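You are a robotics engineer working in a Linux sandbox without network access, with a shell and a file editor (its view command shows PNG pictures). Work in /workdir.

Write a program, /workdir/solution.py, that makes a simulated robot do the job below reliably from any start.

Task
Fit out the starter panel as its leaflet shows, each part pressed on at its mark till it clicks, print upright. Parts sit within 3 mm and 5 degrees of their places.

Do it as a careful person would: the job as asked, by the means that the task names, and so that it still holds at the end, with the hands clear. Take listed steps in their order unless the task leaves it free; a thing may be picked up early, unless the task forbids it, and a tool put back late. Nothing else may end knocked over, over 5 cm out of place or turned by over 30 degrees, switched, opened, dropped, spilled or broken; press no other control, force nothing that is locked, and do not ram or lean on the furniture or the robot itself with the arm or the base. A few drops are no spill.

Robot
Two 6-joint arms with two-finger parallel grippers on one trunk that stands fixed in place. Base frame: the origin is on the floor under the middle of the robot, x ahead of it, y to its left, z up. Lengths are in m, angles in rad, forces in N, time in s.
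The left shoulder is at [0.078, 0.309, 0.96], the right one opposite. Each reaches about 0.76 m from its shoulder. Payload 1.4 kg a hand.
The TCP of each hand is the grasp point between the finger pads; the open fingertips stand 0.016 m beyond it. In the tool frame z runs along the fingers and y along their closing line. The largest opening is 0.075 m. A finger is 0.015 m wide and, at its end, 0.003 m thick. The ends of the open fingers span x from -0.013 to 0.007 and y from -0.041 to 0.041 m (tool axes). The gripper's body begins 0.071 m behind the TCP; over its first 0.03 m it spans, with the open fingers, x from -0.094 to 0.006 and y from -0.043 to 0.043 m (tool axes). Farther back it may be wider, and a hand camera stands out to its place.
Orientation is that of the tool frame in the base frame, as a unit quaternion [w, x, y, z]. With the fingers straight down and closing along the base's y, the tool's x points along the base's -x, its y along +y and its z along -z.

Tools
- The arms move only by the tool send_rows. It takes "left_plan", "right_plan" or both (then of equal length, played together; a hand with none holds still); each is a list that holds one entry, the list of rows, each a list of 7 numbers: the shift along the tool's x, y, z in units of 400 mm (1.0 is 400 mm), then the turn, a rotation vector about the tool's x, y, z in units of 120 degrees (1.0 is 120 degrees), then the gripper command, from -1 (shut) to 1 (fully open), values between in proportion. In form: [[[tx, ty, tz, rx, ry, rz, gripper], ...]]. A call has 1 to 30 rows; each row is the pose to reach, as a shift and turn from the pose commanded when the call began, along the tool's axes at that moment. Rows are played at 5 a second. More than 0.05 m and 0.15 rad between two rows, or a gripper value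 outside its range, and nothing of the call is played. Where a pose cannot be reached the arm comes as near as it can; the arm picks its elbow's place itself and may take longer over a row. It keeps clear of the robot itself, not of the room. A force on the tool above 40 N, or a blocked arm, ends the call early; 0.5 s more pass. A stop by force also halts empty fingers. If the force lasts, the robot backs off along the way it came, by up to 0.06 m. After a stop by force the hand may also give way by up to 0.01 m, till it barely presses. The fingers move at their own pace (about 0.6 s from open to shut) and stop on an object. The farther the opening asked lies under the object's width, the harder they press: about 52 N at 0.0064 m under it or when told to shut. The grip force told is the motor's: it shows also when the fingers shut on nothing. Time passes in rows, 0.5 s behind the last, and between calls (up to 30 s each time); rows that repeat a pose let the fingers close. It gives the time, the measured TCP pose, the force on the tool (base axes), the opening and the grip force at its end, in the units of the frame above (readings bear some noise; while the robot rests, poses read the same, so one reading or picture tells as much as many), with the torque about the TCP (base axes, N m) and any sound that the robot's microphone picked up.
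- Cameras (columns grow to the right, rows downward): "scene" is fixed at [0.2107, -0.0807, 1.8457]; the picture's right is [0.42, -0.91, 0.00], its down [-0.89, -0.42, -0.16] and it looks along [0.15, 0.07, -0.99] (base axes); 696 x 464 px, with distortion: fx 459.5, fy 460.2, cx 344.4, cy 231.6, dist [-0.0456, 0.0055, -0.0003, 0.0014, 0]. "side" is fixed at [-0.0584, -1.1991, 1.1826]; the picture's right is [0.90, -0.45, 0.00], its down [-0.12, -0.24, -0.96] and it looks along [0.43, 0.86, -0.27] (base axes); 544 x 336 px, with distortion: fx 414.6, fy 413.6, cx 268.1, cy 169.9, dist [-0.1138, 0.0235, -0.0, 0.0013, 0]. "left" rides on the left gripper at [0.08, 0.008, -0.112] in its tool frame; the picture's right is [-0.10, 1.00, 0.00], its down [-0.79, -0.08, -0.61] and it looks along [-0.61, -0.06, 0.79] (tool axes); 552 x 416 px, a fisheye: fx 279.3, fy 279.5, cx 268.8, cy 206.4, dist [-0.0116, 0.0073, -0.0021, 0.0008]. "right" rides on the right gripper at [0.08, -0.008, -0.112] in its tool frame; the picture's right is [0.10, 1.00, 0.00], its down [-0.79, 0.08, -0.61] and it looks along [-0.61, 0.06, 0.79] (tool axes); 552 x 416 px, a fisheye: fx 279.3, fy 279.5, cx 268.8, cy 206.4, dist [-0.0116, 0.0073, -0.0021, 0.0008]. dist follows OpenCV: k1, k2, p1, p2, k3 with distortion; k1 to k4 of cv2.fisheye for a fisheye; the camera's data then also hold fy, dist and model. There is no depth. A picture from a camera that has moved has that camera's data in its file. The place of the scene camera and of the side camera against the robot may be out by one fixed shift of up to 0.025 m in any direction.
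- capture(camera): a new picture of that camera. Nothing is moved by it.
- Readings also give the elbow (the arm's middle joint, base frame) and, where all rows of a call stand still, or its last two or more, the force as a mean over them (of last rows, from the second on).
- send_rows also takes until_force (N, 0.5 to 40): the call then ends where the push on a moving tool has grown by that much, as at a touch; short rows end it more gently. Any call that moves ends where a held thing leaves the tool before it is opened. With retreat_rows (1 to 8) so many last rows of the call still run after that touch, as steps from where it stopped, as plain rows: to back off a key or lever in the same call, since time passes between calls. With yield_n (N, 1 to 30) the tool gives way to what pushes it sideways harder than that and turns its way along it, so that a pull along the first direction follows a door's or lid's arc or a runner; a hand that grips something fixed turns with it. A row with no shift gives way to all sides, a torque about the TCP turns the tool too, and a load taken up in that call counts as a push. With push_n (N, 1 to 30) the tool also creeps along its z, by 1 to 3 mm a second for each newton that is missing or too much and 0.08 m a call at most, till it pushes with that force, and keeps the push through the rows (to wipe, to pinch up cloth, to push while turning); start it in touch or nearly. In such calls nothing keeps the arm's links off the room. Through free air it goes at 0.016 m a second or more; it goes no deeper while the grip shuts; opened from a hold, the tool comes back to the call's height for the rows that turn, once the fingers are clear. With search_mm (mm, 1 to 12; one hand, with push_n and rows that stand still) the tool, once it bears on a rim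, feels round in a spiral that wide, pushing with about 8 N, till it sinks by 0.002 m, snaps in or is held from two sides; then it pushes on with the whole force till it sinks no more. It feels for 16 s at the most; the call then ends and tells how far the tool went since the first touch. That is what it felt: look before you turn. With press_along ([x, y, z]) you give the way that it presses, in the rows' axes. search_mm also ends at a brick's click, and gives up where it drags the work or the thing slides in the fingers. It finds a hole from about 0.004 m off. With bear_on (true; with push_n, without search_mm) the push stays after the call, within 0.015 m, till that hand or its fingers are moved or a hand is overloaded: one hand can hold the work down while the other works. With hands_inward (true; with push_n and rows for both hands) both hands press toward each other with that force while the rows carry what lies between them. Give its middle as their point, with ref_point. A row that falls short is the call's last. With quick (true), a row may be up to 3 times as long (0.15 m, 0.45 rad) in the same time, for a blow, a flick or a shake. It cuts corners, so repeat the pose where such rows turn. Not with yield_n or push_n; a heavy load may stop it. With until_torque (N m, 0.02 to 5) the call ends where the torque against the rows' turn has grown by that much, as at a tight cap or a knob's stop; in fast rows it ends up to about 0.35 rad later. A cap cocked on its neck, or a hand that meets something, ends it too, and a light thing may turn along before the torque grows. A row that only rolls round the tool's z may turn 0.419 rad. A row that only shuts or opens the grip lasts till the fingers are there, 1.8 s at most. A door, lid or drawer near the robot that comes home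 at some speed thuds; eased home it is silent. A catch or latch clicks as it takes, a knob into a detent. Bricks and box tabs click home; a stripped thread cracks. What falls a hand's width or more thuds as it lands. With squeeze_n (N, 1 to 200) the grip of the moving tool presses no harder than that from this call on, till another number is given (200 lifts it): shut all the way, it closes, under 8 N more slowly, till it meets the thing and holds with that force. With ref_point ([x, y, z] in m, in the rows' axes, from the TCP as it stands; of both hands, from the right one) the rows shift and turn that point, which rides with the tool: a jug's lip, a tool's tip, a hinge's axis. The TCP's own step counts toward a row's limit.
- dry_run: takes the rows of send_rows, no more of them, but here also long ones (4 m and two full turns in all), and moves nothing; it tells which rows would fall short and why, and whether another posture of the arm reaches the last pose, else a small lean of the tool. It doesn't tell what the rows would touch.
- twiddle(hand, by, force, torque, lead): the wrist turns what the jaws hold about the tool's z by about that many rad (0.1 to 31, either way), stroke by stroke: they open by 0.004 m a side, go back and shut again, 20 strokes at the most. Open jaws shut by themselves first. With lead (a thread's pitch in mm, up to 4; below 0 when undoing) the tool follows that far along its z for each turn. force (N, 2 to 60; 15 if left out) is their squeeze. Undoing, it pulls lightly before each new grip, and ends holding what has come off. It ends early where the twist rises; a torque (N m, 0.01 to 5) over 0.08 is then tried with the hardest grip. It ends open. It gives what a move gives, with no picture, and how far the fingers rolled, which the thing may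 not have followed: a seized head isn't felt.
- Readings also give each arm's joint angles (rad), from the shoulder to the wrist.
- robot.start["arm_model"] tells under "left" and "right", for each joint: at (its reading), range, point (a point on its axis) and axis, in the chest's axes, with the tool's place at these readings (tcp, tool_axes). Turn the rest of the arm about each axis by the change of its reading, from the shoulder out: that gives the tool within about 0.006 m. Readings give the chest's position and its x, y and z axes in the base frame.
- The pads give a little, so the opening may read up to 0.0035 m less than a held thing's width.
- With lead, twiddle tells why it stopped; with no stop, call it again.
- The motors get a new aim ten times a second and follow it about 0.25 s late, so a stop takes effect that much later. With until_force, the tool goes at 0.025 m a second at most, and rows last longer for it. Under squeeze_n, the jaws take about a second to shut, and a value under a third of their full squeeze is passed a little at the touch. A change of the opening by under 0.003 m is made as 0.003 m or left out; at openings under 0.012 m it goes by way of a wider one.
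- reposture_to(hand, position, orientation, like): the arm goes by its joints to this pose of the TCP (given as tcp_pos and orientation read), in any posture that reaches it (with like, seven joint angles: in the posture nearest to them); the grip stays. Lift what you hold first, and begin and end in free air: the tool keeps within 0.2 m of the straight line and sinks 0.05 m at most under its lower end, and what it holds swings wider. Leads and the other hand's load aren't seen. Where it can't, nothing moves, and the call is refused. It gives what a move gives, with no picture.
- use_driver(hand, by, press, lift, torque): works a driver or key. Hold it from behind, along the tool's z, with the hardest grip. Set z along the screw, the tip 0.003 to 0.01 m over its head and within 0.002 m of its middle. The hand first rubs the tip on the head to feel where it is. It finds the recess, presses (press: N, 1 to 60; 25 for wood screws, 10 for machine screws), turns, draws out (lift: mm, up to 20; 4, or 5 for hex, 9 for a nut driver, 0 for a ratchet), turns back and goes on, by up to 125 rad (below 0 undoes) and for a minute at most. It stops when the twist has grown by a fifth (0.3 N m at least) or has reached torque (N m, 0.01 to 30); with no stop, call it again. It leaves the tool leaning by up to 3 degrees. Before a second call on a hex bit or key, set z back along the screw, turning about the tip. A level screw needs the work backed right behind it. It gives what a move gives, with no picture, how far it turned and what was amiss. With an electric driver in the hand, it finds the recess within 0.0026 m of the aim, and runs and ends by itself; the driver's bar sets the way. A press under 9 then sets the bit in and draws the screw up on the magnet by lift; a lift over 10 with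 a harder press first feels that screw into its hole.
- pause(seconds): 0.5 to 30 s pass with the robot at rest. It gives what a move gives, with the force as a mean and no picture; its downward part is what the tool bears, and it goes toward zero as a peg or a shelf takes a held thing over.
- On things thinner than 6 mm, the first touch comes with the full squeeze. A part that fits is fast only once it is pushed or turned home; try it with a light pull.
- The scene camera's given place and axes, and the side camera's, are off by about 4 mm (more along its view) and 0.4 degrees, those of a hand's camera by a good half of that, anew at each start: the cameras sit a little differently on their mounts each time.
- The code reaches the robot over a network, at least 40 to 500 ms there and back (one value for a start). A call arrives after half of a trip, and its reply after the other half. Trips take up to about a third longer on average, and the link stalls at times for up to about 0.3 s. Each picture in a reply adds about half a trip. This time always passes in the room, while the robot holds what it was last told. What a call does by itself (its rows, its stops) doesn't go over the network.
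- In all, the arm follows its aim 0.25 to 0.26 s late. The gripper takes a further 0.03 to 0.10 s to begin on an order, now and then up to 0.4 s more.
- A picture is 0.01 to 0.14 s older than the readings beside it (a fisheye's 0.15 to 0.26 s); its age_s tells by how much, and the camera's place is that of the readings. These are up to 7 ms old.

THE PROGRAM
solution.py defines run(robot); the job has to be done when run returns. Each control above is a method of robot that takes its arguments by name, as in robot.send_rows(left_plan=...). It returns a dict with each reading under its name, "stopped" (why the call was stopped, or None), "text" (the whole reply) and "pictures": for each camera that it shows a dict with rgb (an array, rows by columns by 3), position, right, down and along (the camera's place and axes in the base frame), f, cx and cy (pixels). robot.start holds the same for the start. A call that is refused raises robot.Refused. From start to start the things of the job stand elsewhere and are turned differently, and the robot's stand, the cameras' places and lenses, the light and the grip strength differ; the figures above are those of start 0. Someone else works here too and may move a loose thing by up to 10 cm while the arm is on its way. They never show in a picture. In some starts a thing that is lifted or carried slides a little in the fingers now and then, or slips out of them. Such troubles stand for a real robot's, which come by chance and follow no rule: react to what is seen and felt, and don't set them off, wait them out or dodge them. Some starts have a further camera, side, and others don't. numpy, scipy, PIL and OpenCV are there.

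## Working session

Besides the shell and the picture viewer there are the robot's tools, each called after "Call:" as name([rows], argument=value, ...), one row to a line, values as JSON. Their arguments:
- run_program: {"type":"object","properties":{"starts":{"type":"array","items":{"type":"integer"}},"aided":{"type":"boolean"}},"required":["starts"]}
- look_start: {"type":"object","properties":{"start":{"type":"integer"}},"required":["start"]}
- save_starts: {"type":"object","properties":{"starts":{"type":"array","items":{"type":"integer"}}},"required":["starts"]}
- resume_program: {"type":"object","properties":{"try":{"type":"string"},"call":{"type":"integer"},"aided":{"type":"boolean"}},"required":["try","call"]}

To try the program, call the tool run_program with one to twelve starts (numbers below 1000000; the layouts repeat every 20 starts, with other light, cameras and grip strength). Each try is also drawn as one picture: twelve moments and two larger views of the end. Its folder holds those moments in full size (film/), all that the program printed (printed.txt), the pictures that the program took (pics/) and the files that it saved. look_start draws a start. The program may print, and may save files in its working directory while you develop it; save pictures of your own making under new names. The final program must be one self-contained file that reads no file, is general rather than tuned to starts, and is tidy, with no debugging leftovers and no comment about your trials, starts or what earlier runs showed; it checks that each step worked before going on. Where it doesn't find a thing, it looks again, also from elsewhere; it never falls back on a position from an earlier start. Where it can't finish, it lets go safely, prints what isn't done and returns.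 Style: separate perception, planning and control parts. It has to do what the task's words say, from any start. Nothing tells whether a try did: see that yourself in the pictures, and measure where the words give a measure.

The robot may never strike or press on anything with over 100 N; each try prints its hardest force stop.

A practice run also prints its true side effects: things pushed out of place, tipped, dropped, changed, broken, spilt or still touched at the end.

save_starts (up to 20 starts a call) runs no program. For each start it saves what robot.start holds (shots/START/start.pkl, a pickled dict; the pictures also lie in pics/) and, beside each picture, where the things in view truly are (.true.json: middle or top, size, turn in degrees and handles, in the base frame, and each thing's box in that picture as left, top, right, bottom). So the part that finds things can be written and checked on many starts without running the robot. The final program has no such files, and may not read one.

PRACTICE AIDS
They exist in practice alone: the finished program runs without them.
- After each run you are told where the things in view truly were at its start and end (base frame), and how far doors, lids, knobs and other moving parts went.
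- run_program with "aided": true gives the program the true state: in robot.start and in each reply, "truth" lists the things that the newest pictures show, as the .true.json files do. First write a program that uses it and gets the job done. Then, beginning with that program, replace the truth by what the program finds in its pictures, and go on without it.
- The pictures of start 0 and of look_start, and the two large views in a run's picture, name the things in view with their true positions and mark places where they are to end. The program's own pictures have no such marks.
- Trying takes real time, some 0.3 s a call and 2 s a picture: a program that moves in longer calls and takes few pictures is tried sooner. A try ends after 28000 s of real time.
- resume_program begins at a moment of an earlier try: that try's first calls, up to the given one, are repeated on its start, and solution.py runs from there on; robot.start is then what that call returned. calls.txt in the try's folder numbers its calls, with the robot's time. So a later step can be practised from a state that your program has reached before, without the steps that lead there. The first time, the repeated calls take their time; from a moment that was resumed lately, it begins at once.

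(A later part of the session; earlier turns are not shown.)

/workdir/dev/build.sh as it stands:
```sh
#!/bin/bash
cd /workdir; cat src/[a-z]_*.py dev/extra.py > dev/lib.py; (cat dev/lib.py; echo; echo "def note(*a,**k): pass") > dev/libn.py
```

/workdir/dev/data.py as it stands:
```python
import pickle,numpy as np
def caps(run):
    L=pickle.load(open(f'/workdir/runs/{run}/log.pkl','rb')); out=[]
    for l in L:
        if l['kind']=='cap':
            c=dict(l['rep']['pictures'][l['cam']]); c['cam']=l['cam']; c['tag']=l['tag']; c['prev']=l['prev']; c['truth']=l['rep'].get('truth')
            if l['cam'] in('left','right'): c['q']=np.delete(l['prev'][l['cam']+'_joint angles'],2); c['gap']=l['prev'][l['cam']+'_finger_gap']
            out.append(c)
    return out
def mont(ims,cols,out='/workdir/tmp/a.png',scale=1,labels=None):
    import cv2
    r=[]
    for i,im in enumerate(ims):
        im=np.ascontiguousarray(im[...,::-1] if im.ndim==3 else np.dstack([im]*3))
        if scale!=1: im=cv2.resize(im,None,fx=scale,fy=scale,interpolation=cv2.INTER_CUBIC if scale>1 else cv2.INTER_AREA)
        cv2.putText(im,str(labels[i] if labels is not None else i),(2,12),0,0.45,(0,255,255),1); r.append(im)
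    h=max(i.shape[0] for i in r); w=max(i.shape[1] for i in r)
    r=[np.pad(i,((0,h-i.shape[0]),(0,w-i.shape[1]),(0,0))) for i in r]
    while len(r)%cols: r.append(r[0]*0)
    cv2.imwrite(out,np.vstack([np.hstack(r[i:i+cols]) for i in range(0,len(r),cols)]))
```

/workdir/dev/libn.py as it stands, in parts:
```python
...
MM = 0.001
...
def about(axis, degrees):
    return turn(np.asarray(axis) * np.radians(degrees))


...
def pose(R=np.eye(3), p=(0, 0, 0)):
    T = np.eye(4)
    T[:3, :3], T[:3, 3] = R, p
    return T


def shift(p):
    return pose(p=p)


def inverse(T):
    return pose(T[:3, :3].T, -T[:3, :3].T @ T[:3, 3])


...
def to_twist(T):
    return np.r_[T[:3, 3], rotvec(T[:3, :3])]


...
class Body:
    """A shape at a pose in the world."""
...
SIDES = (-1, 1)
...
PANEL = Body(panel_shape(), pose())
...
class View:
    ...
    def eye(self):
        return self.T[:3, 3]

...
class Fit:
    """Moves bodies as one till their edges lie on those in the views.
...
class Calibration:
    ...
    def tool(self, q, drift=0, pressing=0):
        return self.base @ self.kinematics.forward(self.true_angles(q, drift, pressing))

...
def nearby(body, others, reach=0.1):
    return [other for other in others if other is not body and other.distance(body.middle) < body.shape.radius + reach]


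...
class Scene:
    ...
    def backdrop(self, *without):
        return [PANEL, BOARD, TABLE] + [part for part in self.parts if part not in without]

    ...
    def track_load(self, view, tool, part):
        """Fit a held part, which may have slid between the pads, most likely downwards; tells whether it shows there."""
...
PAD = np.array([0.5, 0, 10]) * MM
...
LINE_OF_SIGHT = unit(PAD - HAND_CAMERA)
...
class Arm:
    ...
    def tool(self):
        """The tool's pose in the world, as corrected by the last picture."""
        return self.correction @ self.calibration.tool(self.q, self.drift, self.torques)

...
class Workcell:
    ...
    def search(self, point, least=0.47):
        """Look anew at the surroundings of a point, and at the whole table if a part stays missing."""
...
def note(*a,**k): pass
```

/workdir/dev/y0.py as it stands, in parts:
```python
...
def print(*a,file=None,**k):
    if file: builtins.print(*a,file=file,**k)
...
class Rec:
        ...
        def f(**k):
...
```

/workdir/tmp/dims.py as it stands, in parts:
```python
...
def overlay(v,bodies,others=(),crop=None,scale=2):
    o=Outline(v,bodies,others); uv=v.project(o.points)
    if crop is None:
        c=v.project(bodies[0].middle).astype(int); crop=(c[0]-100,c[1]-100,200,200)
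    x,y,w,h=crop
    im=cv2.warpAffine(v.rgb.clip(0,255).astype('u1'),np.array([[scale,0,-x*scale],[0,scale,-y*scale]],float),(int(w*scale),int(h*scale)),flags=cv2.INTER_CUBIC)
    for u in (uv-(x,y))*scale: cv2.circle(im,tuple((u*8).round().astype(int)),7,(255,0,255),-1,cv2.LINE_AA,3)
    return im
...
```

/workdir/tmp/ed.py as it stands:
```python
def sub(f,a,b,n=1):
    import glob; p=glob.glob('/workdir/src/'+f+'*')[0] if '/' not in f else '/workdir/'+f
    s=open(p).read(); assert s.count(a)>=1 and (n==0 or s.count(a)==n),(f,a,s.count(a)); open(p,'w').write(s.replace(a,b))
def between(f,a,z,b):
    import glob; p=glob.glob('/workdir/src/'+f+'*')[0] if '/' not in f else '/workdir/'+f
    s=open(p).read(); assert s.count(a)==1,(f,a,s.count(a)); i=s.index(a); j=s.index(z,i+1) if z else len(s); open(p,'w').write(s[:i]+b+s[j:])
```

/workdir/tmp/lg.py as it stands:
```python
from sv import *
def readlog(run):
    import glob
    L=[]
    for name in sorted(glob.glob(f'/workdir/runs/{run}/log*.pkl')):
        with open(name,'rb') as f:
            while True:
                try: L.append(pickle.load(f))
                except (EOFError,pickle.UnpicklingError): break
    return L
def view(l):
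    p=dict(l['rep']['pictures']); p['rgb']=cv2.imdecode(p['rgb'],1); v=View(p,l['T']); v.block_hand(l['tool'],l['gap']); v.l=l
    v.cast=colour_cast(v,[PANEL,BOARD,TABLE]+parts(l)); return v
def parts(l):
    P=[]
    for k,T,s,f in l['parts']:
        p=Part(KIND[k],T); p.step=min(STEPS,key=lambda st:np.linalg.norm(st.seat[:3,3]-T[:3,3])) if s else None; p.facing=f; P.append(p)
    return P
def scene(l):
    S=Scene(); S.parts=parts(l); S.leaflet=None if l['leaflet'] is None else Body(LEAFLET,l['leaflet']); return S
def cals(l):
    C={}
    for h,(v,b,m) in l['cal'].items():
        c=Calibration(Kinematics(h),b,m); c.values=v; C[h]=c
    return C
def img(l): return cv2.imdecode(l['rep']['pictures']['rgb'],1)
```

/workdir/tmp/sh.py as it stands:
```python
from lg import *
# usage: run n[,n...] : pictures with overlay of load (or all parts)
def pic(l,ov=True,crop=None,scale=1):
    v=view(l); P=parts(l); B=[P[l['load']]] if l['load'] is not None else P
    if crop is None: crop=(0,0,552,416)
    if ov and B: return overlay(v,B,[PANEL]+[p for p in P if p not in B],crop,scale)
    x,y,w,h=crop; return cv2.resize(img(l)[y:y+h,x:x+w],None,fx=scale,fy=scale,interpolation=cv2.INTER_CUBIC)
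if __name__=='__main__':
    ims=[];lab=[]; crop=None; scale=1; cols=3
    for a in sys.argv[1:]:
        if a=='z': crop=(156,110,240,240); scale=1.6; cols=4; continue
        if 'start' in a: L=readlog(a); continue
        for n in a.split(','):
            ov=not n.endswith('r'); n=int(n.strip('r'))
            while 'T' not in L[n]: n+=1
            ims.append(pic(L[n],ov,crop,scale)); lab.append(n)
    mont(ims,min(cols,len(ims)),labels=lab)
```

```bash
cd /workdir; sed -n 40,75p runs/028_start162/out.txt | cut -c1-250; echo; sed -n 265,300p runs/028_start180/out.txt | cut -c1-250
```

```text
   F18 [  0.3   1.    1.2 -10.2   7.1  -4.5]
   F25 [ 1.4  1.4  1.3 -8.   6.7 -6.3]
   !! 172 {'heard': 'snap'} None
   F31 [ 2.1  2.  -1.3 -7.8  6.8 -7. ]
   click at [  1.5  -1.1 -24.6]
f0.6     #176 m0.84 e0.9      confirm wide breaker 0.76 moved 1.0 0.6
   SEATED wide breaker [ -0.1   0.6  -0.1 -10.6   1.5  -2.4]
STEP 1 narrow breaker left press cost 7.7 at [-325.7   65.    29.3] up [-0.  0.  1.] z [ 0.3  0.  -1. ] pad [ 4.3  0.  62.7] y [0. 1. 0.] # 176 cpu 25 min 6
f2.0     #178 m0.65 e2.3      confirm narrow breaker 0.80 moved 1.4 0.2
f0.9 0.9     #180 m0.64 e2.2      confirm narrow breaker 0.77 moved 2.1 0.3
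f1.3 1.3    gap 44.1 of 44.6
f2.0     #184 m0.72 e1.9      load ['0.80', '0.80', '0.80'] [-0.5 -0.3 -0.2 -0.9 -4.3  5.6]
   then True 5.5 [-22.   72.    0.4] z [ 0.3 -0.  -1. ]
f3.8     #187 m0.87 e2.0      load ['0.78', '0.78', '0.78'] [ 0.  -0.   0.   0.8 -2.2  0.8]
   goal [-0.3  0.   0.   0.   0.   0. ] leeway 0.2
f2.6 2.5 2.7 1.6     #191 m0.79 e0.9   at [ 2.   0.4 -0.7  5.3 -2.3 -4.5] 2.2
f1.5 0.9 0.7 0.6     #195 m0.79 e0.9   at [0.1 0.8 0.4 2.5 8.  2.9] 0.7
   low [-0.3  0.1  5.2 -4.5 13.   2.3]
   F12 [-0.6  0.1  5.2 -4.5 13.   2.3]
   F18 [ 1.3 -0.2  2.1 -6.7 12.6 -0.4]
   !! 198 {'heard': 'snap'} stopped in row 3 (left hand): the force on the tool passed its limit at 40 N (the readings are from after the stop); the commanded pose is now the measured one
  SETBACK the left arm fell short: stopped in row 3 (left hand): the force on the tool passed its limit at 40 N (the readings are from after the stop); the commanded pose is now the measured one
f0.7 STEP 2 narrow breaker left press cost 8.8 at [-325.6  -55.2   29.2] up [-0. -0.  1.] z [ 0.4 -0.  -0.9] pad [ 4.3  0.  62.7] y [0. 1. 0.] # 201 cpu 27 min 7
f5.3     #203 m0.59 e1.0      confirm narrow breaker 0.77 moved 0.7 0.2
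f1.8 1.8     #205 m0.67 e0.9      confirm narrow breaker 0.73 moved 0.0 0.1
f1.7 1.7    gap 44.1 of 44.6
f1.2     #209 m0.59 e0.8      load ['0.84', '0.84', '0.84'] [-0.1 -0.1 -0.2 -5.5 -5.7  2.5]
   then True 5.6 [-3.8 72.   0.4] z [ 0.4 -0.  -0.9]
f6.7     #212 m0.83 e0.4      load ['0.75', '0.76', '0.76'] [ 0.  -0.1  0.1 -0.5  1.6 -0.7]
   goal [-0.3  0.   0.   0.   0.   0. ] leeway 0.2
f2.1 2.0     #214 m0.81 e1.5   at [ 0.7 -0.4 -2.6 -5.5  3.9 -2.7] 2.7
3.9 4.0 1.9 1.6 1.2 1.9 3.4 2.3     #222 m0.77 e1.3   at [ -0.5   0.8   4.  -19.4   6.6  -0.5] 2.0
2.3 1.6 0.8 1.6 1.8 1.2 1.0     #229 m0.81 e0.8   at [  0.6   1.2   1.4 -24.9   9.5 -13.2] 1.2
0.9     #230 m0.81 e0.6   at [  0.6   1.2   1.4 -24.9   9.6 -13.1] 1.2
   low [  1.2   1.3   4.6 -32.1  13.1 -13.3]
   F12 [  0.9   1.3   4.6 -32.1  13.1 -13.3]

3.0 3.1 3.1 3.0     #715 m0.83 e0.7   at [ 2.4  1.8  0.6 10.3 -2.9 -6.3] 3.1
   low [ 3.5  0.3  5.5 -0.9 -4.8 -5.5]
   F12 [ 3.3  0.3  5.5 -0.9 -4.8 -5.5]
   F18 [ 1.3  0.2  2.8 -1.9  1.3 -3.4]
   F25 [ 0.9 -1.8  0.1 -9.9  3.2 -2.2]
   !! 719 {'heard': 'snap'} None
   F31 [  0.6  -4.1  -2.  -15.8   5.7  -0.8]
   click at [ -1.9  -0.6 -24.7]
f2.5     #723 m0.85 e0.4      confirm overload relay 0.75 moved 2.6 1.1
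   SEATED overload relay [  3.1   0.4  -0.4  -2.7 -16.4 -11. ]
STEP 8 grey terminal right down cost 15.6 at [ 168.3 -168.    -1.4] up [-1. -0. -0.] z [ 0.4  0.7 -0.6] pad [-3.6  0.  26.3] y [ 0. -1.  0.] # 723 cpu 86 min 31
   !! 725 {'right hand out of reach, approached as far as the arm can': "row 1 (row 1: the arm would meet the robot's body; short by 0.005 m and 0.017 rad)"} None
  SETBACK the right arm fell short: out of reach
  SEARCH [ 168.3 -168.    -1.4] []
f1.1     #728 m0.89 e1.8f1.3     #730 m0.84 e0.9f3.9     #732 m0.84 e1.3f3.6     #734 m0.90 e0.7f4.5     #736 m0.86 e2.0      confirm blue terminal 0.87 moved 1.3 0.3
      confirm grey terminal 0.77 moved 0.5 0.3
      confirm grey terminal 0.78 moved 0.7 0.2
      confirm grey terminal 0.84 moved 0.7 0.1
      confirm green terminal 0.87 moved 0.8 0.3
STEP 8 grey terminal right down cost 18.6 at [ 168.4 -168.2   -1.8] up [-1.  0.  0.] z [ 0.4  0.7 -0.6] pad [-3.6  0.  26.3] y [ 0. -1.  0.] # 736 cpu 106 min 32
f3.7     #738 m0.62 e1.9      confirm grey terminal 0.80 moved 1.7 0.4
   !! 739 {'right hand out of reach, approached as far as the arm can': "row 1 (row 1: the arm would meet the robot's body; short by 0.007 m and 0.035 rad)"} None
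  ADRIFT
  ADRIFT
f3.9   SETBACK the right arm fell short: out of reach
  SEARCH [ 169.1 -166.7   -1.2] []
  ADRIFT
f3.9     #746 m0.88 e1.5f3.4     #749 m0.82 e1.0f2.5     #751 m0.86 e0.7f1.9     #753 m0.89 e0.8f0.6     #755 m0.86 e1.0      confirm blue terminal 0.82 moved 0.1 0.2
      confirm grey terminal 0.79 moved 1.6 0.6
      confirm grey terminal 0.80 moved 0.1 0.3
      confirm grey terminal 0.85 moved 0.1 0.3
      confirm green terminal 0.82 moved 0.1 0.2
STEP 8 grey terminal left down cost 18.5 at [154.8  -0.7  -1.9] up [-1. -0. -0.] z [ 0.3  0.6 -0.7] pad [-5.9  0.  26.3] y [ 0. -1.  0.] # 755 cpu 134 min 33
f2.4 f16.3     #760 m0.82 e4.4      confirm grey terminal 0.78 moved 0.7 0.7
f2.4 2.4     #762 m0.80 e2.3      confirm grey terminal 0.75 moved 0.4 0.5
f2.6 2.6 2.6 1.9 1.8    gap 49.0 of 49.8
```

```bash
cd /workdir; cp -r src old/src_028; cd tmp; cat ed.py; cat sv.py | head -30; python sh.py 025_start120 97 025_start136 654 026_start85 522,746 027_start140 88 027_start158 125,335,489 027_start160 86 027_start163 89 027_start176 476 028_start180 103
```

```text
def sub(f,a,b,n=1):
    import glob; p=glob.glob('/workdir/src/'+f+'*')[0] if '/' not in f else '/workdir/'+f
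    s=open(p).read(); assert s.count(a)>=1 and (n==0 or s.count(a)==n),(f,a,s.count(a)); open(p,'w').write(s.replace(a,b))
def between(f,a,z,b):
    import glob; p=glob.glob('/workdir/src/'+f+'*')[0] if '/' not in f else '/workdir/'+f
    s=open(p).read(); assert s.count(a)==1,(f,a,s.count(a)); i=s.index(a); j=s.index(z,i+1) if z else len(s); open(p,'w').write(s[:i]+b+s[j:])
import os; os.environ['OPENBLAS_NUM_THREADS']='1'
import sys,pickle,time; sys.path[:0]=['/workdir/dev','/workdir/tmp']
from libn import *
from data import mont
np.set_printoptions(suppress=True,linewidth=200,precision=2)
NAMES={'wide breaker':WIDE_BREAKER,'narrow breaker':NARROW_BREAKER,'blue timer':TIMER,'relay socket':SOCKET,'end stop':END_STOP,'rail contactor':CONTACTOR,'overload relay':OVERLOAD,'grey terminal':GREY_TERMINAL,'blue terminal':BLUE_TERMINAL,'green terminal':GREEN_TERMINAL,'orange relay':RELAY,'black contact block':CONTACT_BLOCK}
def load(run):
    L=pickle.load(open(f'/workdir/runs/{run}/log.pkl','rb')); V=[]
    for l in L:
        if l['kind']=='cap' and 'T' in l:
            v=View(l['rep']['pictures'][l['cam']],l['T'] if l['match']>.42 else l['T0']); v.block_hand(l['tool'] if l['match']>.42 else l['T0']@inverse(l['T'])@l['tool'],l['prev'][l['cam']+'_finger_gap']); v.l=l
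            if l['match']>.42 or l['tag']!='cal': V.append(v)
    tr=L[0]['rep']['truth']; c=[t for t in tr if t['name']=='rail contactor'][0]['centre']
    W=pose(about(Z,-90),(c[0]+.055,c[1]-.185,.733))
    return V,[(NAMES[t['name']],apply(inverse(W),t['centre']),t) for t in tr],L
def overlay(v,bodies,others=(),crop=None,scale=2):
    o=Outline(v,bodies,others); uv=v.project(o.points)
    if crop is None:
        c=v.project(bodies[0].middle).astype(int); crop=(c[0]-70,c[1]-70,140,140)
    x,y,w,h=crop
    im=cv2.warpAffine(v.rgb.clip(0,255).astype('u1'),np.array([[scale,0,-x*scale],[0,scale,-y*scale]],float),(int(w*scale),int(h*scale)),flags=cv2.INTER_CUBIC)
    for u in (uv-(x,y))*scale: cv2.circle(im,tuple((u*8).round().astype(int)),6,(255,0,255),-1,cv2.LINE_AA,3)
    return im
KIND={s[0].name:s[0] for s in STEPS}
def gt(run):
    B=[]
    for n,T,m in pickle.load(open('/workdir/tmp/gt.pkl','rb'))[run]:
        b=Body(KIND[n].shape,T); b.kind=KIND[n]; B.append(b)
    return B
RUNS=sorted(r for r in os.listdir('/workdir/runs') if r.startswith('009'))
```

View /workdir/tmp/a.png

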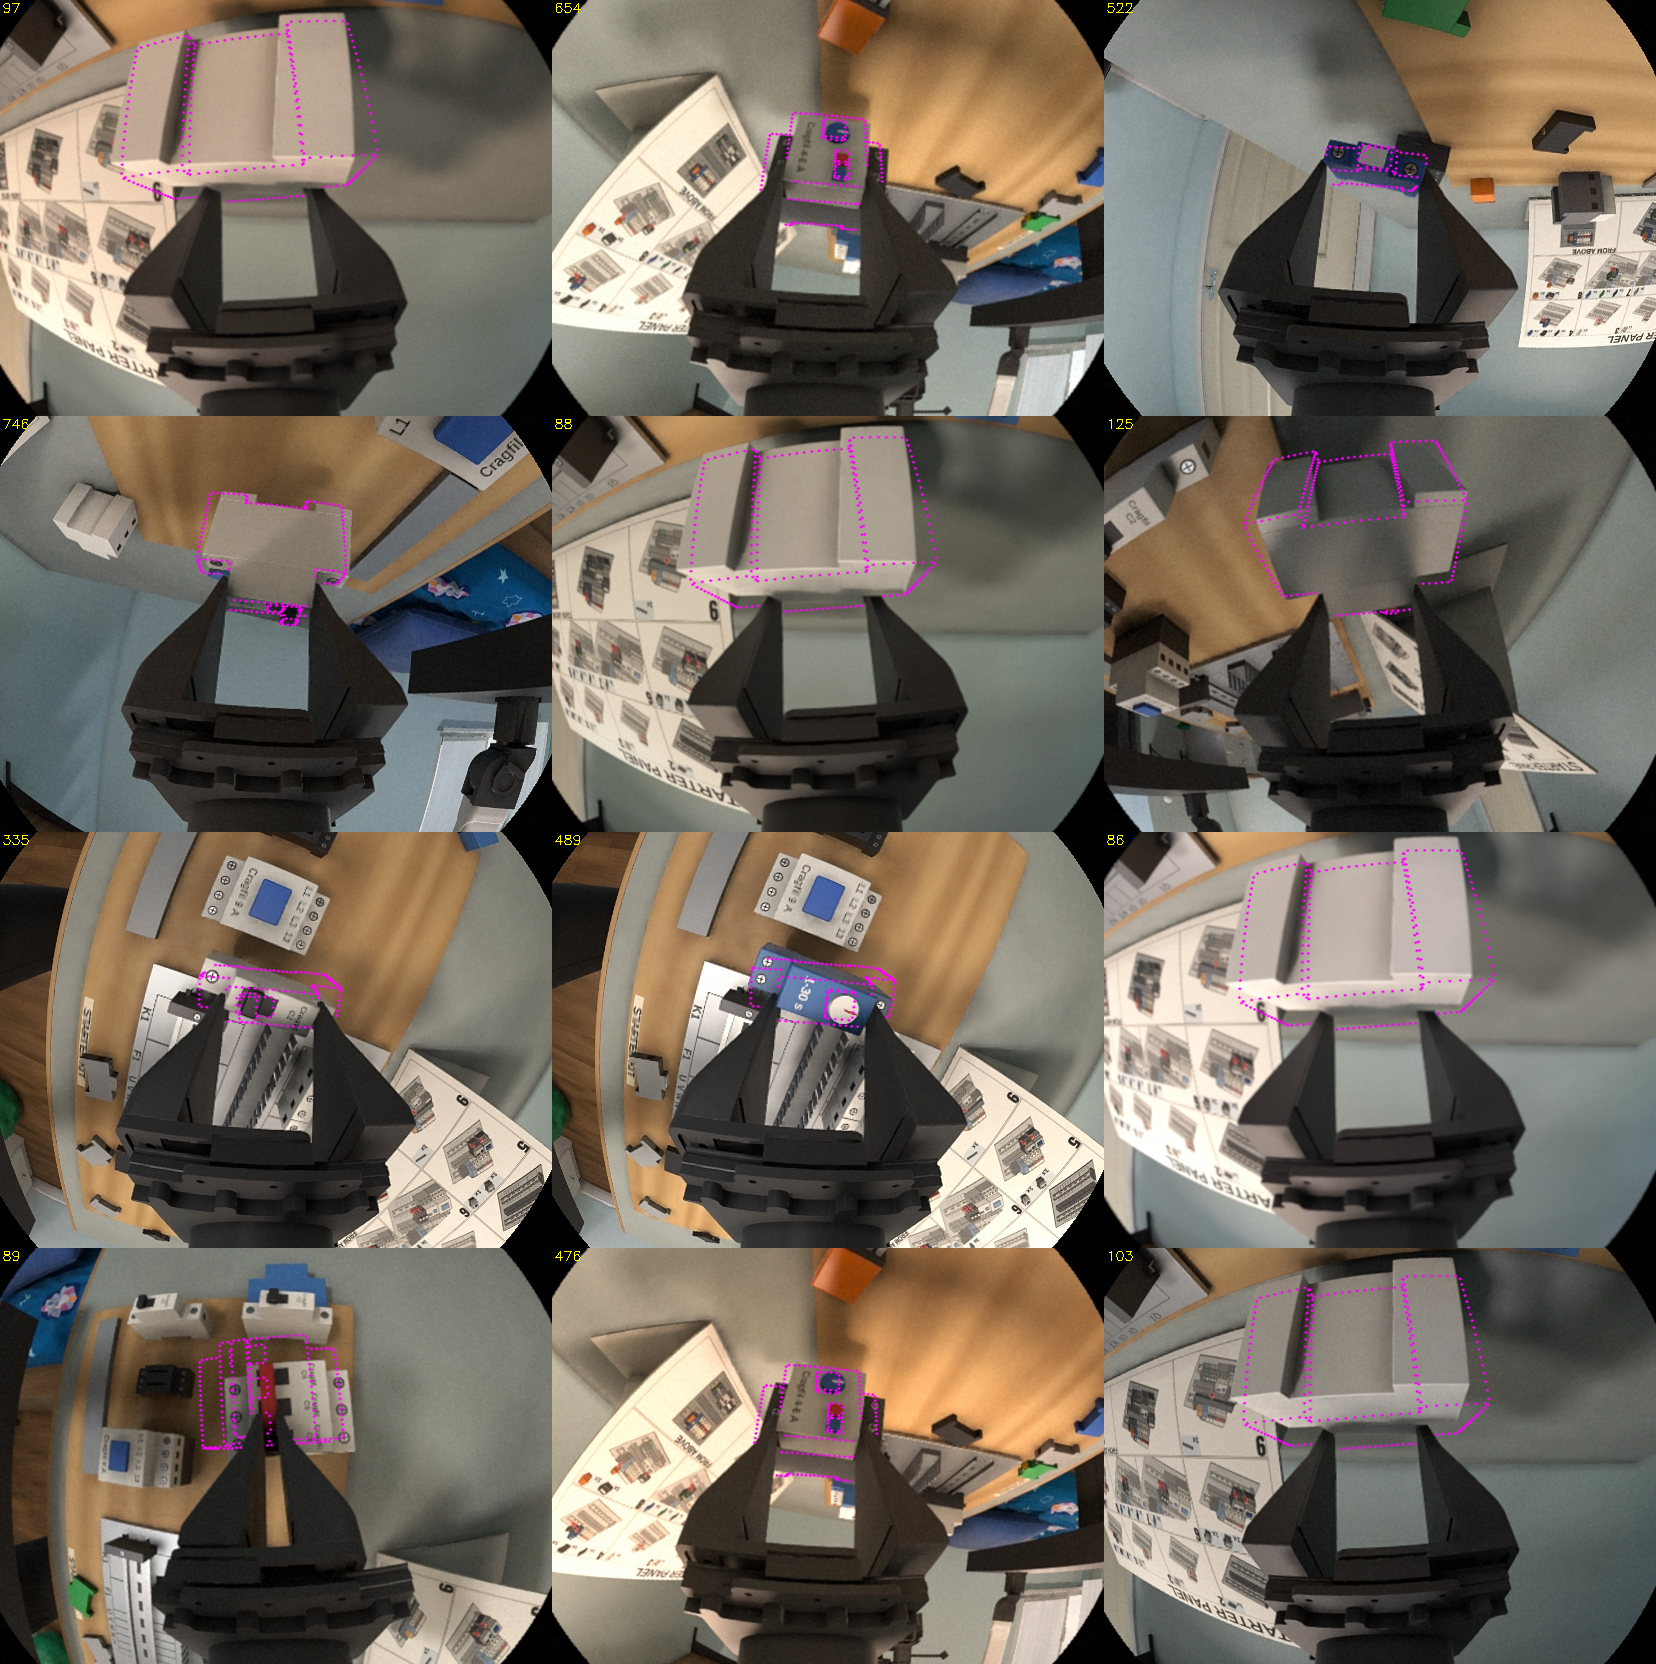

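```bash
cd /workdir/tmp; cat ../dev/libn.py | head -20; cat > e1.py <<'E'
from ed import *
between('g_s','    def track_load','    def revise','''    def track_load(self, view, tool, part):
        """Fit a held part, which may have slid between the pads, most likely downwards, or even have swung round or
        be askew; tells whether it shows there."""
        others, pad = nearby(part, self.backdrop()), tool @ shift(PAD)
        ways = np.pad([np.cross(LINE_OF_SIGHT, Y), LINE_OF_SIGHT, tool[2, :3] * (1, 0, 1), Y], ((0, 0), (0, 3))).T * MM

        def attempt(handicap, slides, turns, turned=np.eye(3)):
            body = Body(part.shape, pad @ pose(turned) @ inverse(pad) @ part.T)
            fit = Fit([view], [body], others, pad, (ways * np.square(slides)) @ ways.T + np.diag([0, 0, 0, *turns]) ** 2)
            return fit.match - handicap, fit.match, fit.G @ body.T

        fits = [attempt(0, (1.2, 0.5, 0, 0.6), [0.012] * 3), attempt(0.05, (1.2, 0.5, 6, 0.6), [0.012] * 3),
                attempt(0.2, (8, 4, 6, 0.6), (0.012, 0.25, 0.012))]
        if max(match for _, match, _ in fits) < 0.45:
            fits += [attempt(0.25, (5, 4, 3, 1.5), (0.05, 0.15, 0.05), about(axis, side * angle)) for side in SIDES
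                     for axis, angle in ((X, 8), (X, 16), (Z, 8), (Z, 16), (Y, 25), (Y, 45), (Y, 65), (Y, 85))]
        _, match, T = max(fits, key=lambda fit: fit[0])
        note("      load", ["%.2f" % f[1] for f in fits], to_twist(inverse(pad) @ T @ inverse(part.T) @ pad) * 1000)
        if match > 0.3:
            part.T = T
        return match > 0.3

''')
E
python e1.py; cat > z2.py <<'E'
from lg import *
import libn
libn.note=lambda *a,**k: print(*a)
ims=[];lab=[]
for a in sys.argv[1:]:
    if 'start' in a: L=readlog(a); continue
    for n in map(int,a.split(',')):
        l=L[n]; v=view(l); S=scene(l); p=S.parts[l['load']]; t=time.time()
        print(n,S.track_load(v,l['tool'],p),'%.1fs'%(time.time()-t))
        ims.append(overlay(v,[p],[PANEL],(0,0,552,416),1)); lab.append(n)
mont(ims,3,labels=lab)
E
python z2.py 025_start120 97 025_start136 654 026_start85 522,746 027_start140 88 027_start158 125,335,489 027_start160 86 028_start177 338,345,391,425 028_start180 103 028_start179 709
```

```text
"""Fits out the starter panel as its leaflet shows.

Perception finds the panel, learns from it how far the arms' readings are out, and finds the parts by fitting box
models to the hand cameras' pictures.  Planning chooses a hand and a grasp for each part, and where to set it down
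first if it has to be stood up, turned or handed over.  Control steers the soft arms by sight, presses each part
on till it is heard to click, and looks again after anything that goes wrong.
"""

import collections
import contextlib
import copy
import functools
import itertools
import re

import cv2
import numpy as np
from scipy.spatial.transform import Rotation

MM = 0.001
      load ['0.27', '0.25', '0.27'] [  2.43  -0.92   0.8  -11.29  -1.96 -22.24]
97 False 0.0s
      load ['0.38', '0.38', '0.39'] [ -1.35   0.64  -0.47 -16.89   2.72  25.99]
654 True 0.0s
      load ['0.28', '0.28', '0.30'] [ 0.47 -0.77  0.36 -2.19 -0.34 -5.24]
522 False 0.0s
      load ['0.42', '0.43', '0.44'] [  0.29  -0.12   0.4   -8.86 -11.22  26.55]
746 True 0.0s
      load ['0.27', '0.28', '0.26'] [  3.5   -0.5    1.19  -7.09  -4.39 -15.61]
88 False 0.0s
      load ['0.31', '0.23', '0.33'] [ -1.89  -1.06  -0.42  -2.32 -15.26  -0.53]
125 True 0.0s
      load ['0.22', '0.23', '0.38'] [-0.19 -0.13 -0.25 -0.91  0.26  7.83]
335 False 0.0s
      load ['0.23', '0.21', '0.23'] [-1.81  0.09 -1.06  4.24 -3.6  -2.08]
489 False 0.0s
      load ['0.11', '0.21', '0.23'] [  4.52  -0.39   5.39  -4.73   0.51 -15.01]
86 False 0.0s
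      load ['0.21', '0.21', '0.22'] [-0.58 -0.33 -0.34  2.11  5.63 -3.95]
338 False 0.0s
      load ['0.19', '0.20', '0.17'] [-0.73  0.69 -0.53  1.62  2.84  8.38]
345 False 0.0s
      load ['0.07', '0.17', '0.14'] [ 0.82  0.01 -9.6  -8.19  4.88  9.25]
391 False 0.0s
      load ['0.19', '0.20', '0.11'] [-2.23  0.17 -1.33 -4.58  3.3   5.7 ]
425 False 0.0s
      load ['0.15', '0.32', '0.31'] [  6.24  -0.84   7.07  -0.36   4.38 -24.81]
103 True 0.0s
      load ['0.36', '0.35', '0.45'] [0.03 0.95 0.07 3.99 3.13 5.13]
709 True 0.0s
```

View /workdir/tmp/a.png

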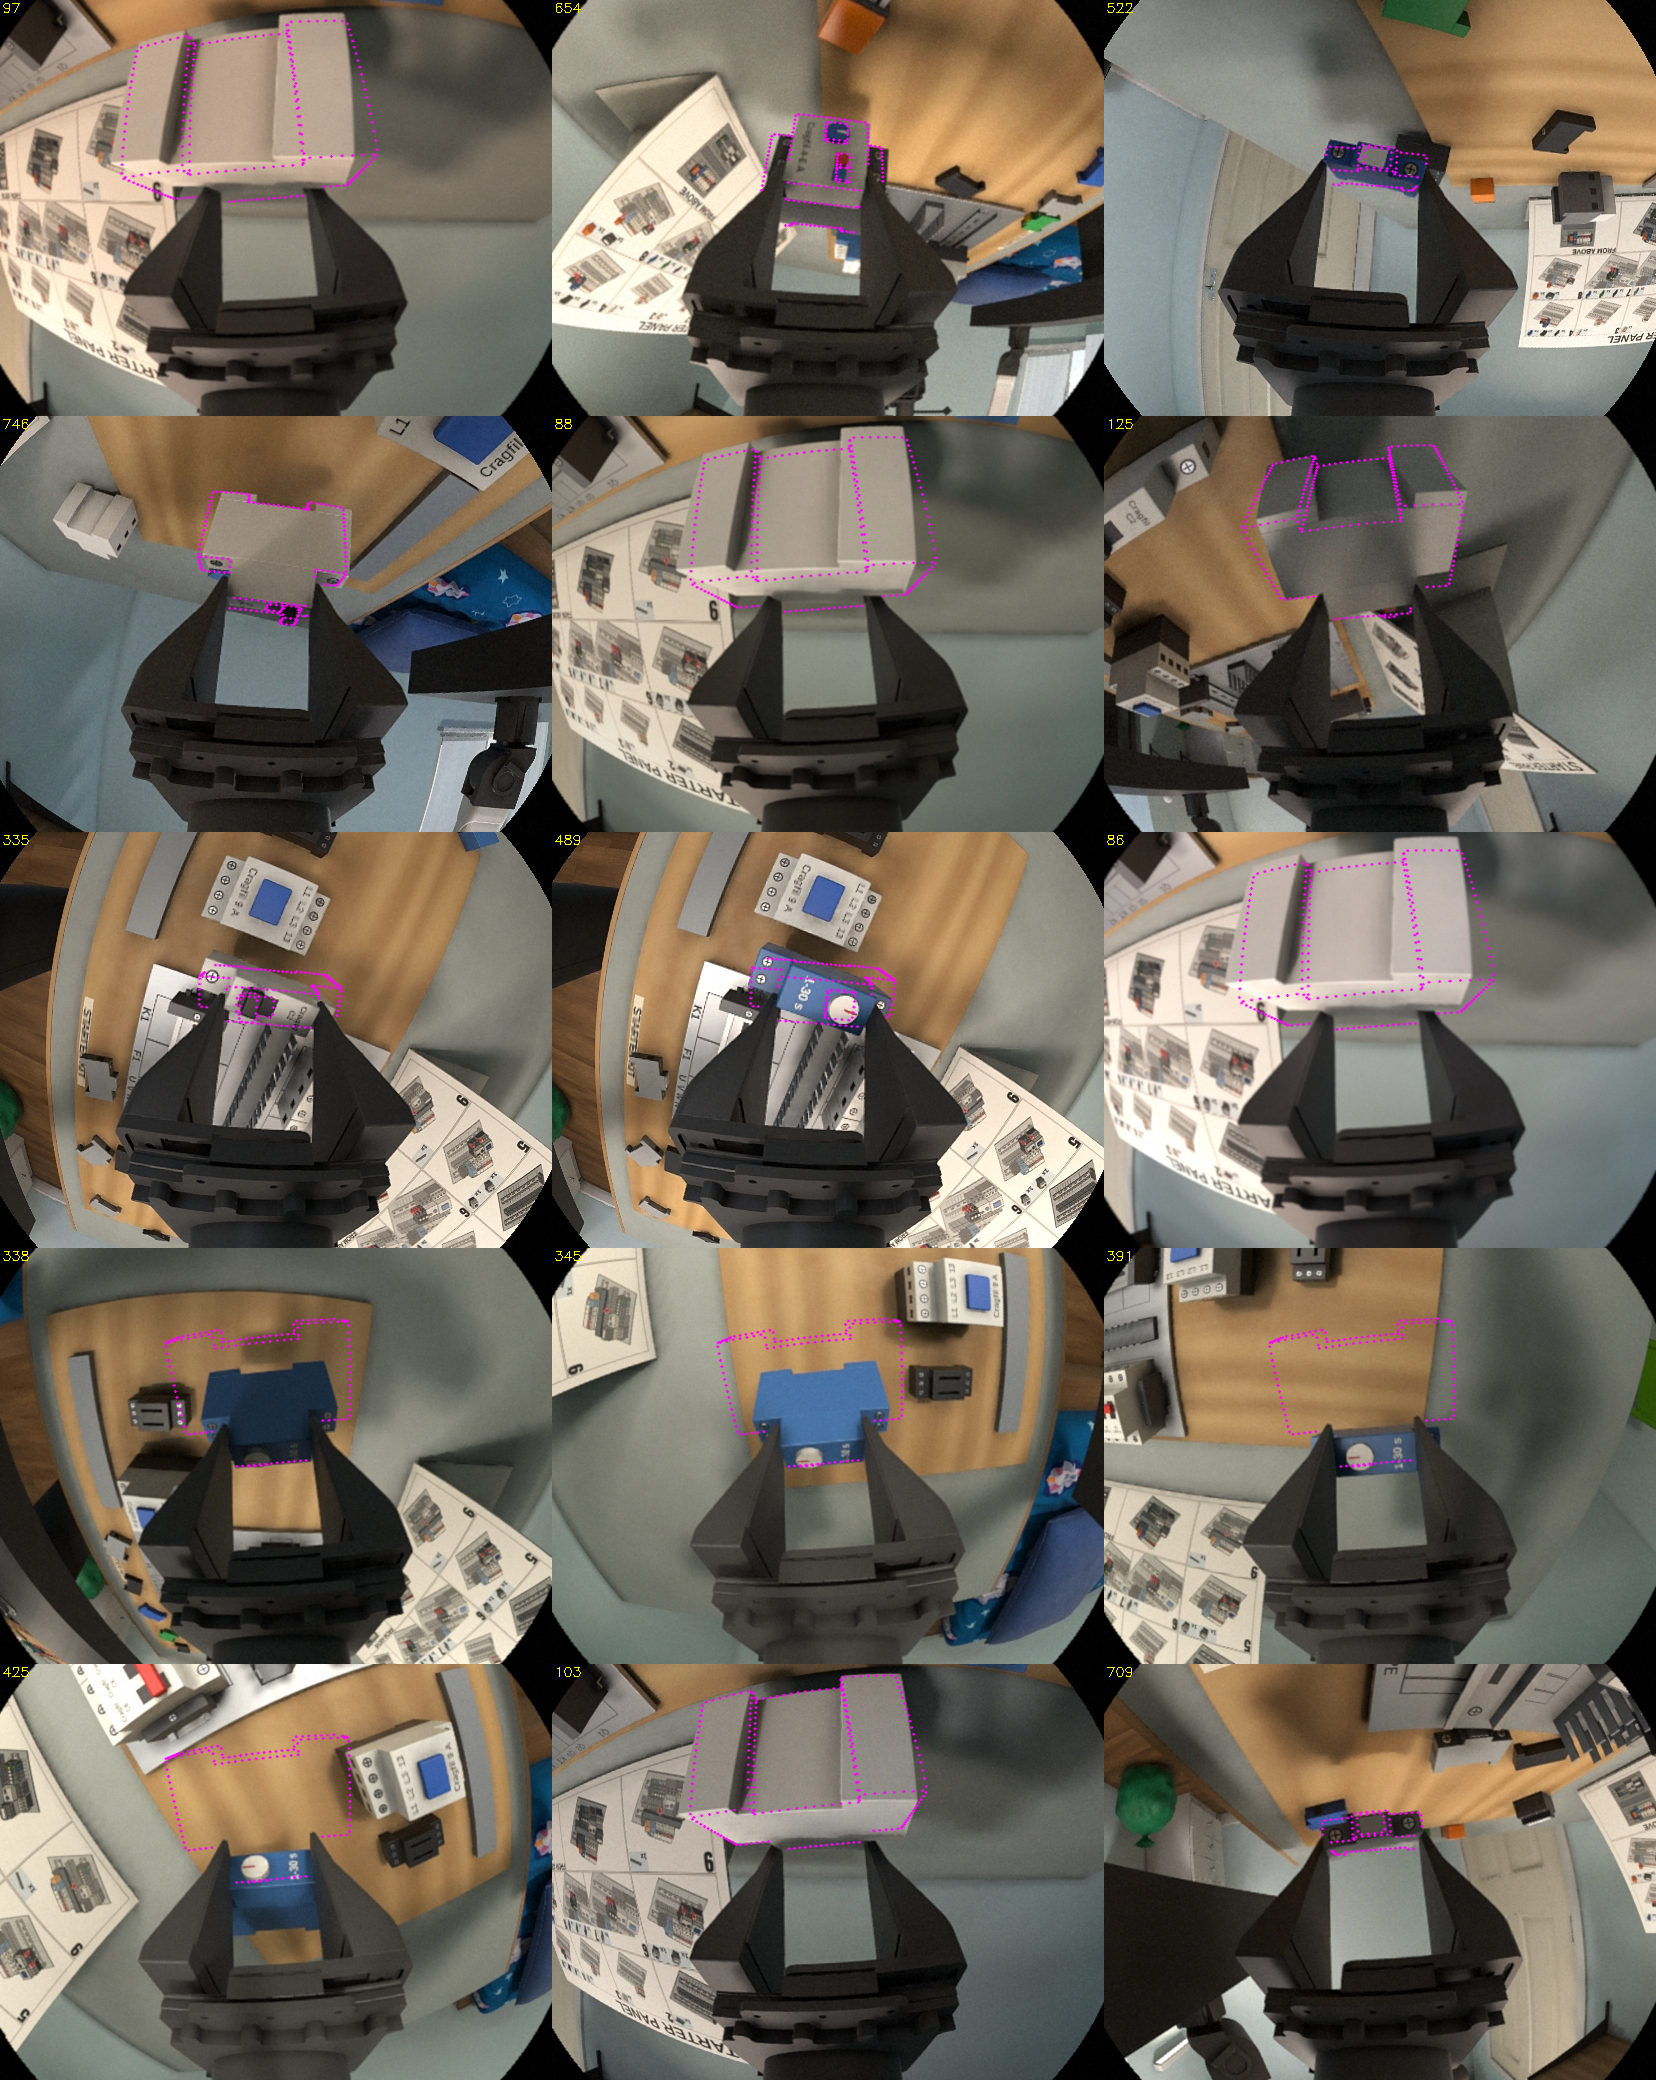

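```bash
cd /workdir; cat dev/mk.sh; bash dev/mk.sh y0; cd tmp; sed -i 's/(0,0,552,416),1))/(100,0,352,260),0.8))/; s/mont(ims,3/mont(ims,5/' z2.py;  python z2.py 025_start120 97 025_start136 654 026_start85 522,746 027_start140 88 027_start158 125,335,489 027_start160 86 028_start177 338,345,391,425 028_start180 103 028_start179 709 | sed "s/'0\.//g; s/',//g"
```

```text
#!/bin/bash
cd /workdir; bash dev/build.sh; (echo "import os; os.environ['OPENBLAS_NUM_THREADS']='1'"; cat dev/lib.py; for f in "$@"; do cat dev/$f.py; done) > solution.py; python -m py_compile solution.py
      load [27 25 27 70 38 39 20 26 26 30 22 31 23 28 25 26 15 14 33'] [   2.87    0.29   -0.07 -173.54    1.88   -5.6 ]
97 True 0.3s
      load [38 38 39 74 75 73 73 58 32 40 55 41 31 74 34 32 37 21 22'] [  -2.01   -1.15    0.54 -151.74    1.27  -18.83]
654 True 0.2s
      load [28 28 30 90 89 42 29 67 24 28 20 67 34 71 66 38 32 28 30'] [   0.04   -1.41    0.58 -238.89    3.75   36.47]
522 True 0.2s
      load [42 43 44 83 83 81 32 83 31 20 20 39 25 82 36 55 34 24 28'] [  -0.24   -0.33    1.52 -129.74   -1.76    6.86]
746 True 0.2s
      load [27 28 26 75 35 26 13 32 27 21 25 29 23 37 22 26 13 18 41'] [   3.84   -0.07   -1.13 -174.94    1.59  -16.05]
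88 True 0.3s
      load [31 23 33 30 24 78 20 40 26 31 23 79 79 53 21 32 23 25 33'] [ -0.68   0.57   1.93 198.88 -72.36   2.98]
125 True 0.3s
      load [22 23 38 32 50 27 22 38 34 41 31 31 31 82 82 27 25 28 24'] [ -0.43  -0.57  -0.09  -0.58   1.06 315.32]
335 True 0.2s
      load [23 21 23 50 49 26 24 31 32 30 32 35 26 72 72 23 20 20 15'] [  0.04  -0.49   0.97  16.17   3.97 310.21]
489 True 0.2s
      load [11 21 23 66 66 26 15 29 15 13 27 32 19 26 26 24 14 18 16'] [   4.67    0.22   -0.26 -181.9    -1.34  -14.93]
86 True 0.2s
      load [21 21 22 24 26 19 28 20 83 83 83 23 16 21 19 24 34 21 19'] [   -9.42    -0.04    11.94   -17.12 -1163.3     -4.22]
338 True 0.2s
      load [19 20 17 20 20 12 29 20 79 82 82 18 14 20 20 19 26 19 16'] [   -9.77     0.04    11.3     -7.3  -1146.33    -7.74]
345 True 0.2s
      load [07 17 14 20 17 15 06 16 18 20 27 15 09 19 16 16 24 08 34'] [ 0.82  0.01 -9.6  -8.19  4.88  9.25]
391 False 0.2s
      load [19 20 11 16 16 17 16 14 10 23 23 21 11 12 15 10 24 13 37'] [-2.23  0.17 -1.33 -4.58  3.3   5.7 ]
425 False 0.2s
      load [15 32 31 74 60 71 20 35 24 25 35 30 28 28 24 24 16 18 31'] [   6.32    0.18    0.75 -158.43  -29.92  -23.07]
103 True 0.2s
      load [36 35 45'] [0.03 0.95 0.07 3.99 3.13 5.13]
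709 True 0.0s
```

View /workdir/tmp/a.png

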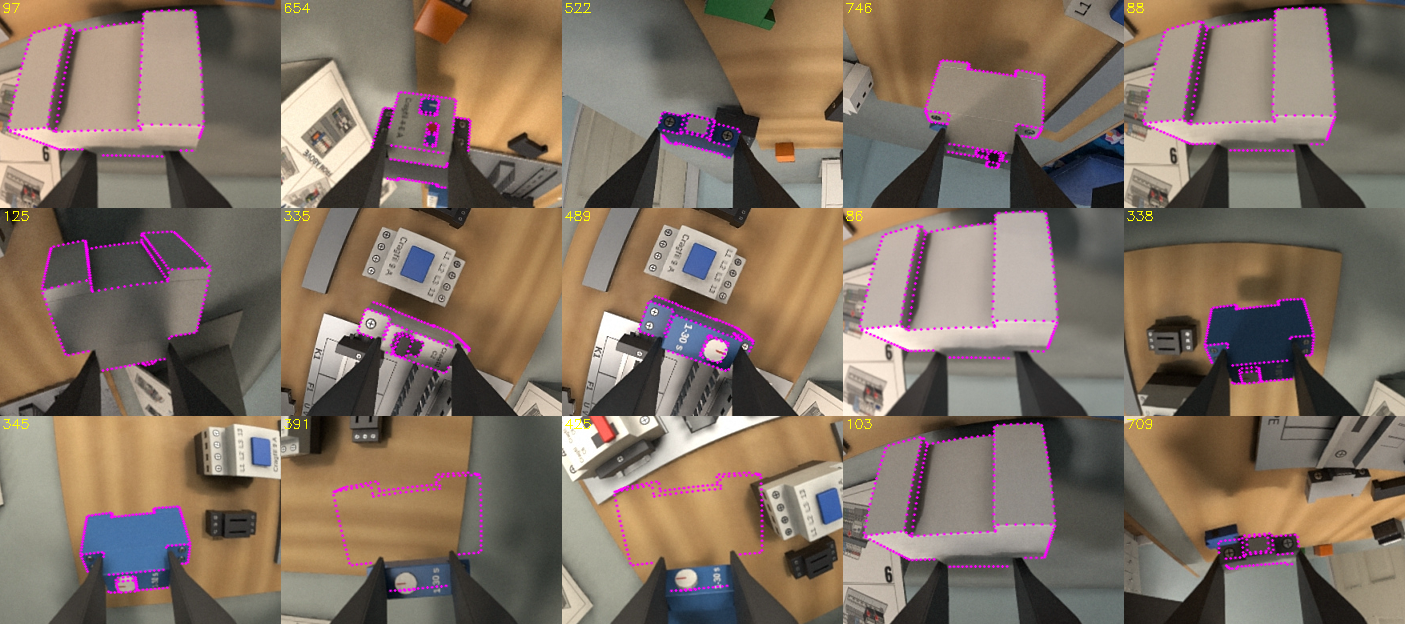

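```bash
cd /workdir/tmp; cat > e2.py <<'E'
from ed import *
sub('g_s','for _, match, _ in fits) < 0.45:','for _, match, _ in fits) < 0.6:')
sub('g_s','attempt(0.25, (5, 4, 3, 1.5)','attempt(0.22, (5, 4, 3, 1.5)')
E
python e2.py; cd ..; bash dev/mk.sh y0; cd tmp; cat > z3.py <<'E'
from lg import *
import libn,re,glob
last=[]
libn.note=lambda *a,**k: last.append(a)
ims=[];lab=[];tot=0
for f in sorted(glob.glob('../runs/02[4-8]*/out.txt')):
    ns=[]
    for line in open(f):
        m=re.search(r"#(\d+) m\S+ e\S+ +load \['([\d.]+)', '([\d.]+)', '([\d.]+)'\]",line)
        if m and 0.45<=max(float(x) for x in m.groups()[1:])<0.62: ns.append(int(m.group(1)))
    if not ns: continue
    L=readlog(f.split('/')[2])
    for n in ns:
        l=L[n]; v=view(l); S=scene(l); p=S.parts[l['load']]; S.track_load(v,l['tool'],p); tot+=1
        m=np.array(last[-1][1],float)
        if len(m)>3:
            won=np.abs(last[-1][2][3:]).max()>45
            print(f.split('/')[2],n,p.kind.name,m[:3].max(),np.sort(m[3:])[-3:],last[-1][2].round() if won else '')
            if won: ims.append(overlay(v,[p],[PANEL],(100,0,352,260),0.8)); lab.append(n)
print(tot)
if ims: mont(ims,5,labels=lab)
E
python z3.py
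```

```text
026_start64 704 grey terminal 0.59 [0.57 0.58 0.61] 
026_start66 632 contactor 0.51 [0.51 0.81 0.81] [  -1.    0.    4.    5. -487.    5.]
026_start85 746 narrow breaker 0.44 [0.83 0.83 0.83] [  -0.   -0.    2. -130.   -2.    7.]
026_start85 749 narrow breaker 0.46 [0.75 0.75 0.76] [  -0.   -0.    1. -119.   -1.  -20.]
026_start85 777 narrow breaker 0.6 [0.75 0.75 0.75] 
028_start174 84 wide breaker 0.51 [0.6  0.69 0.7 ] 
028_start179 709 grey terminal 0.45 [0.6  0.66 0.71] [ -1.   1.   1. 163.  73.  11.]
9
```

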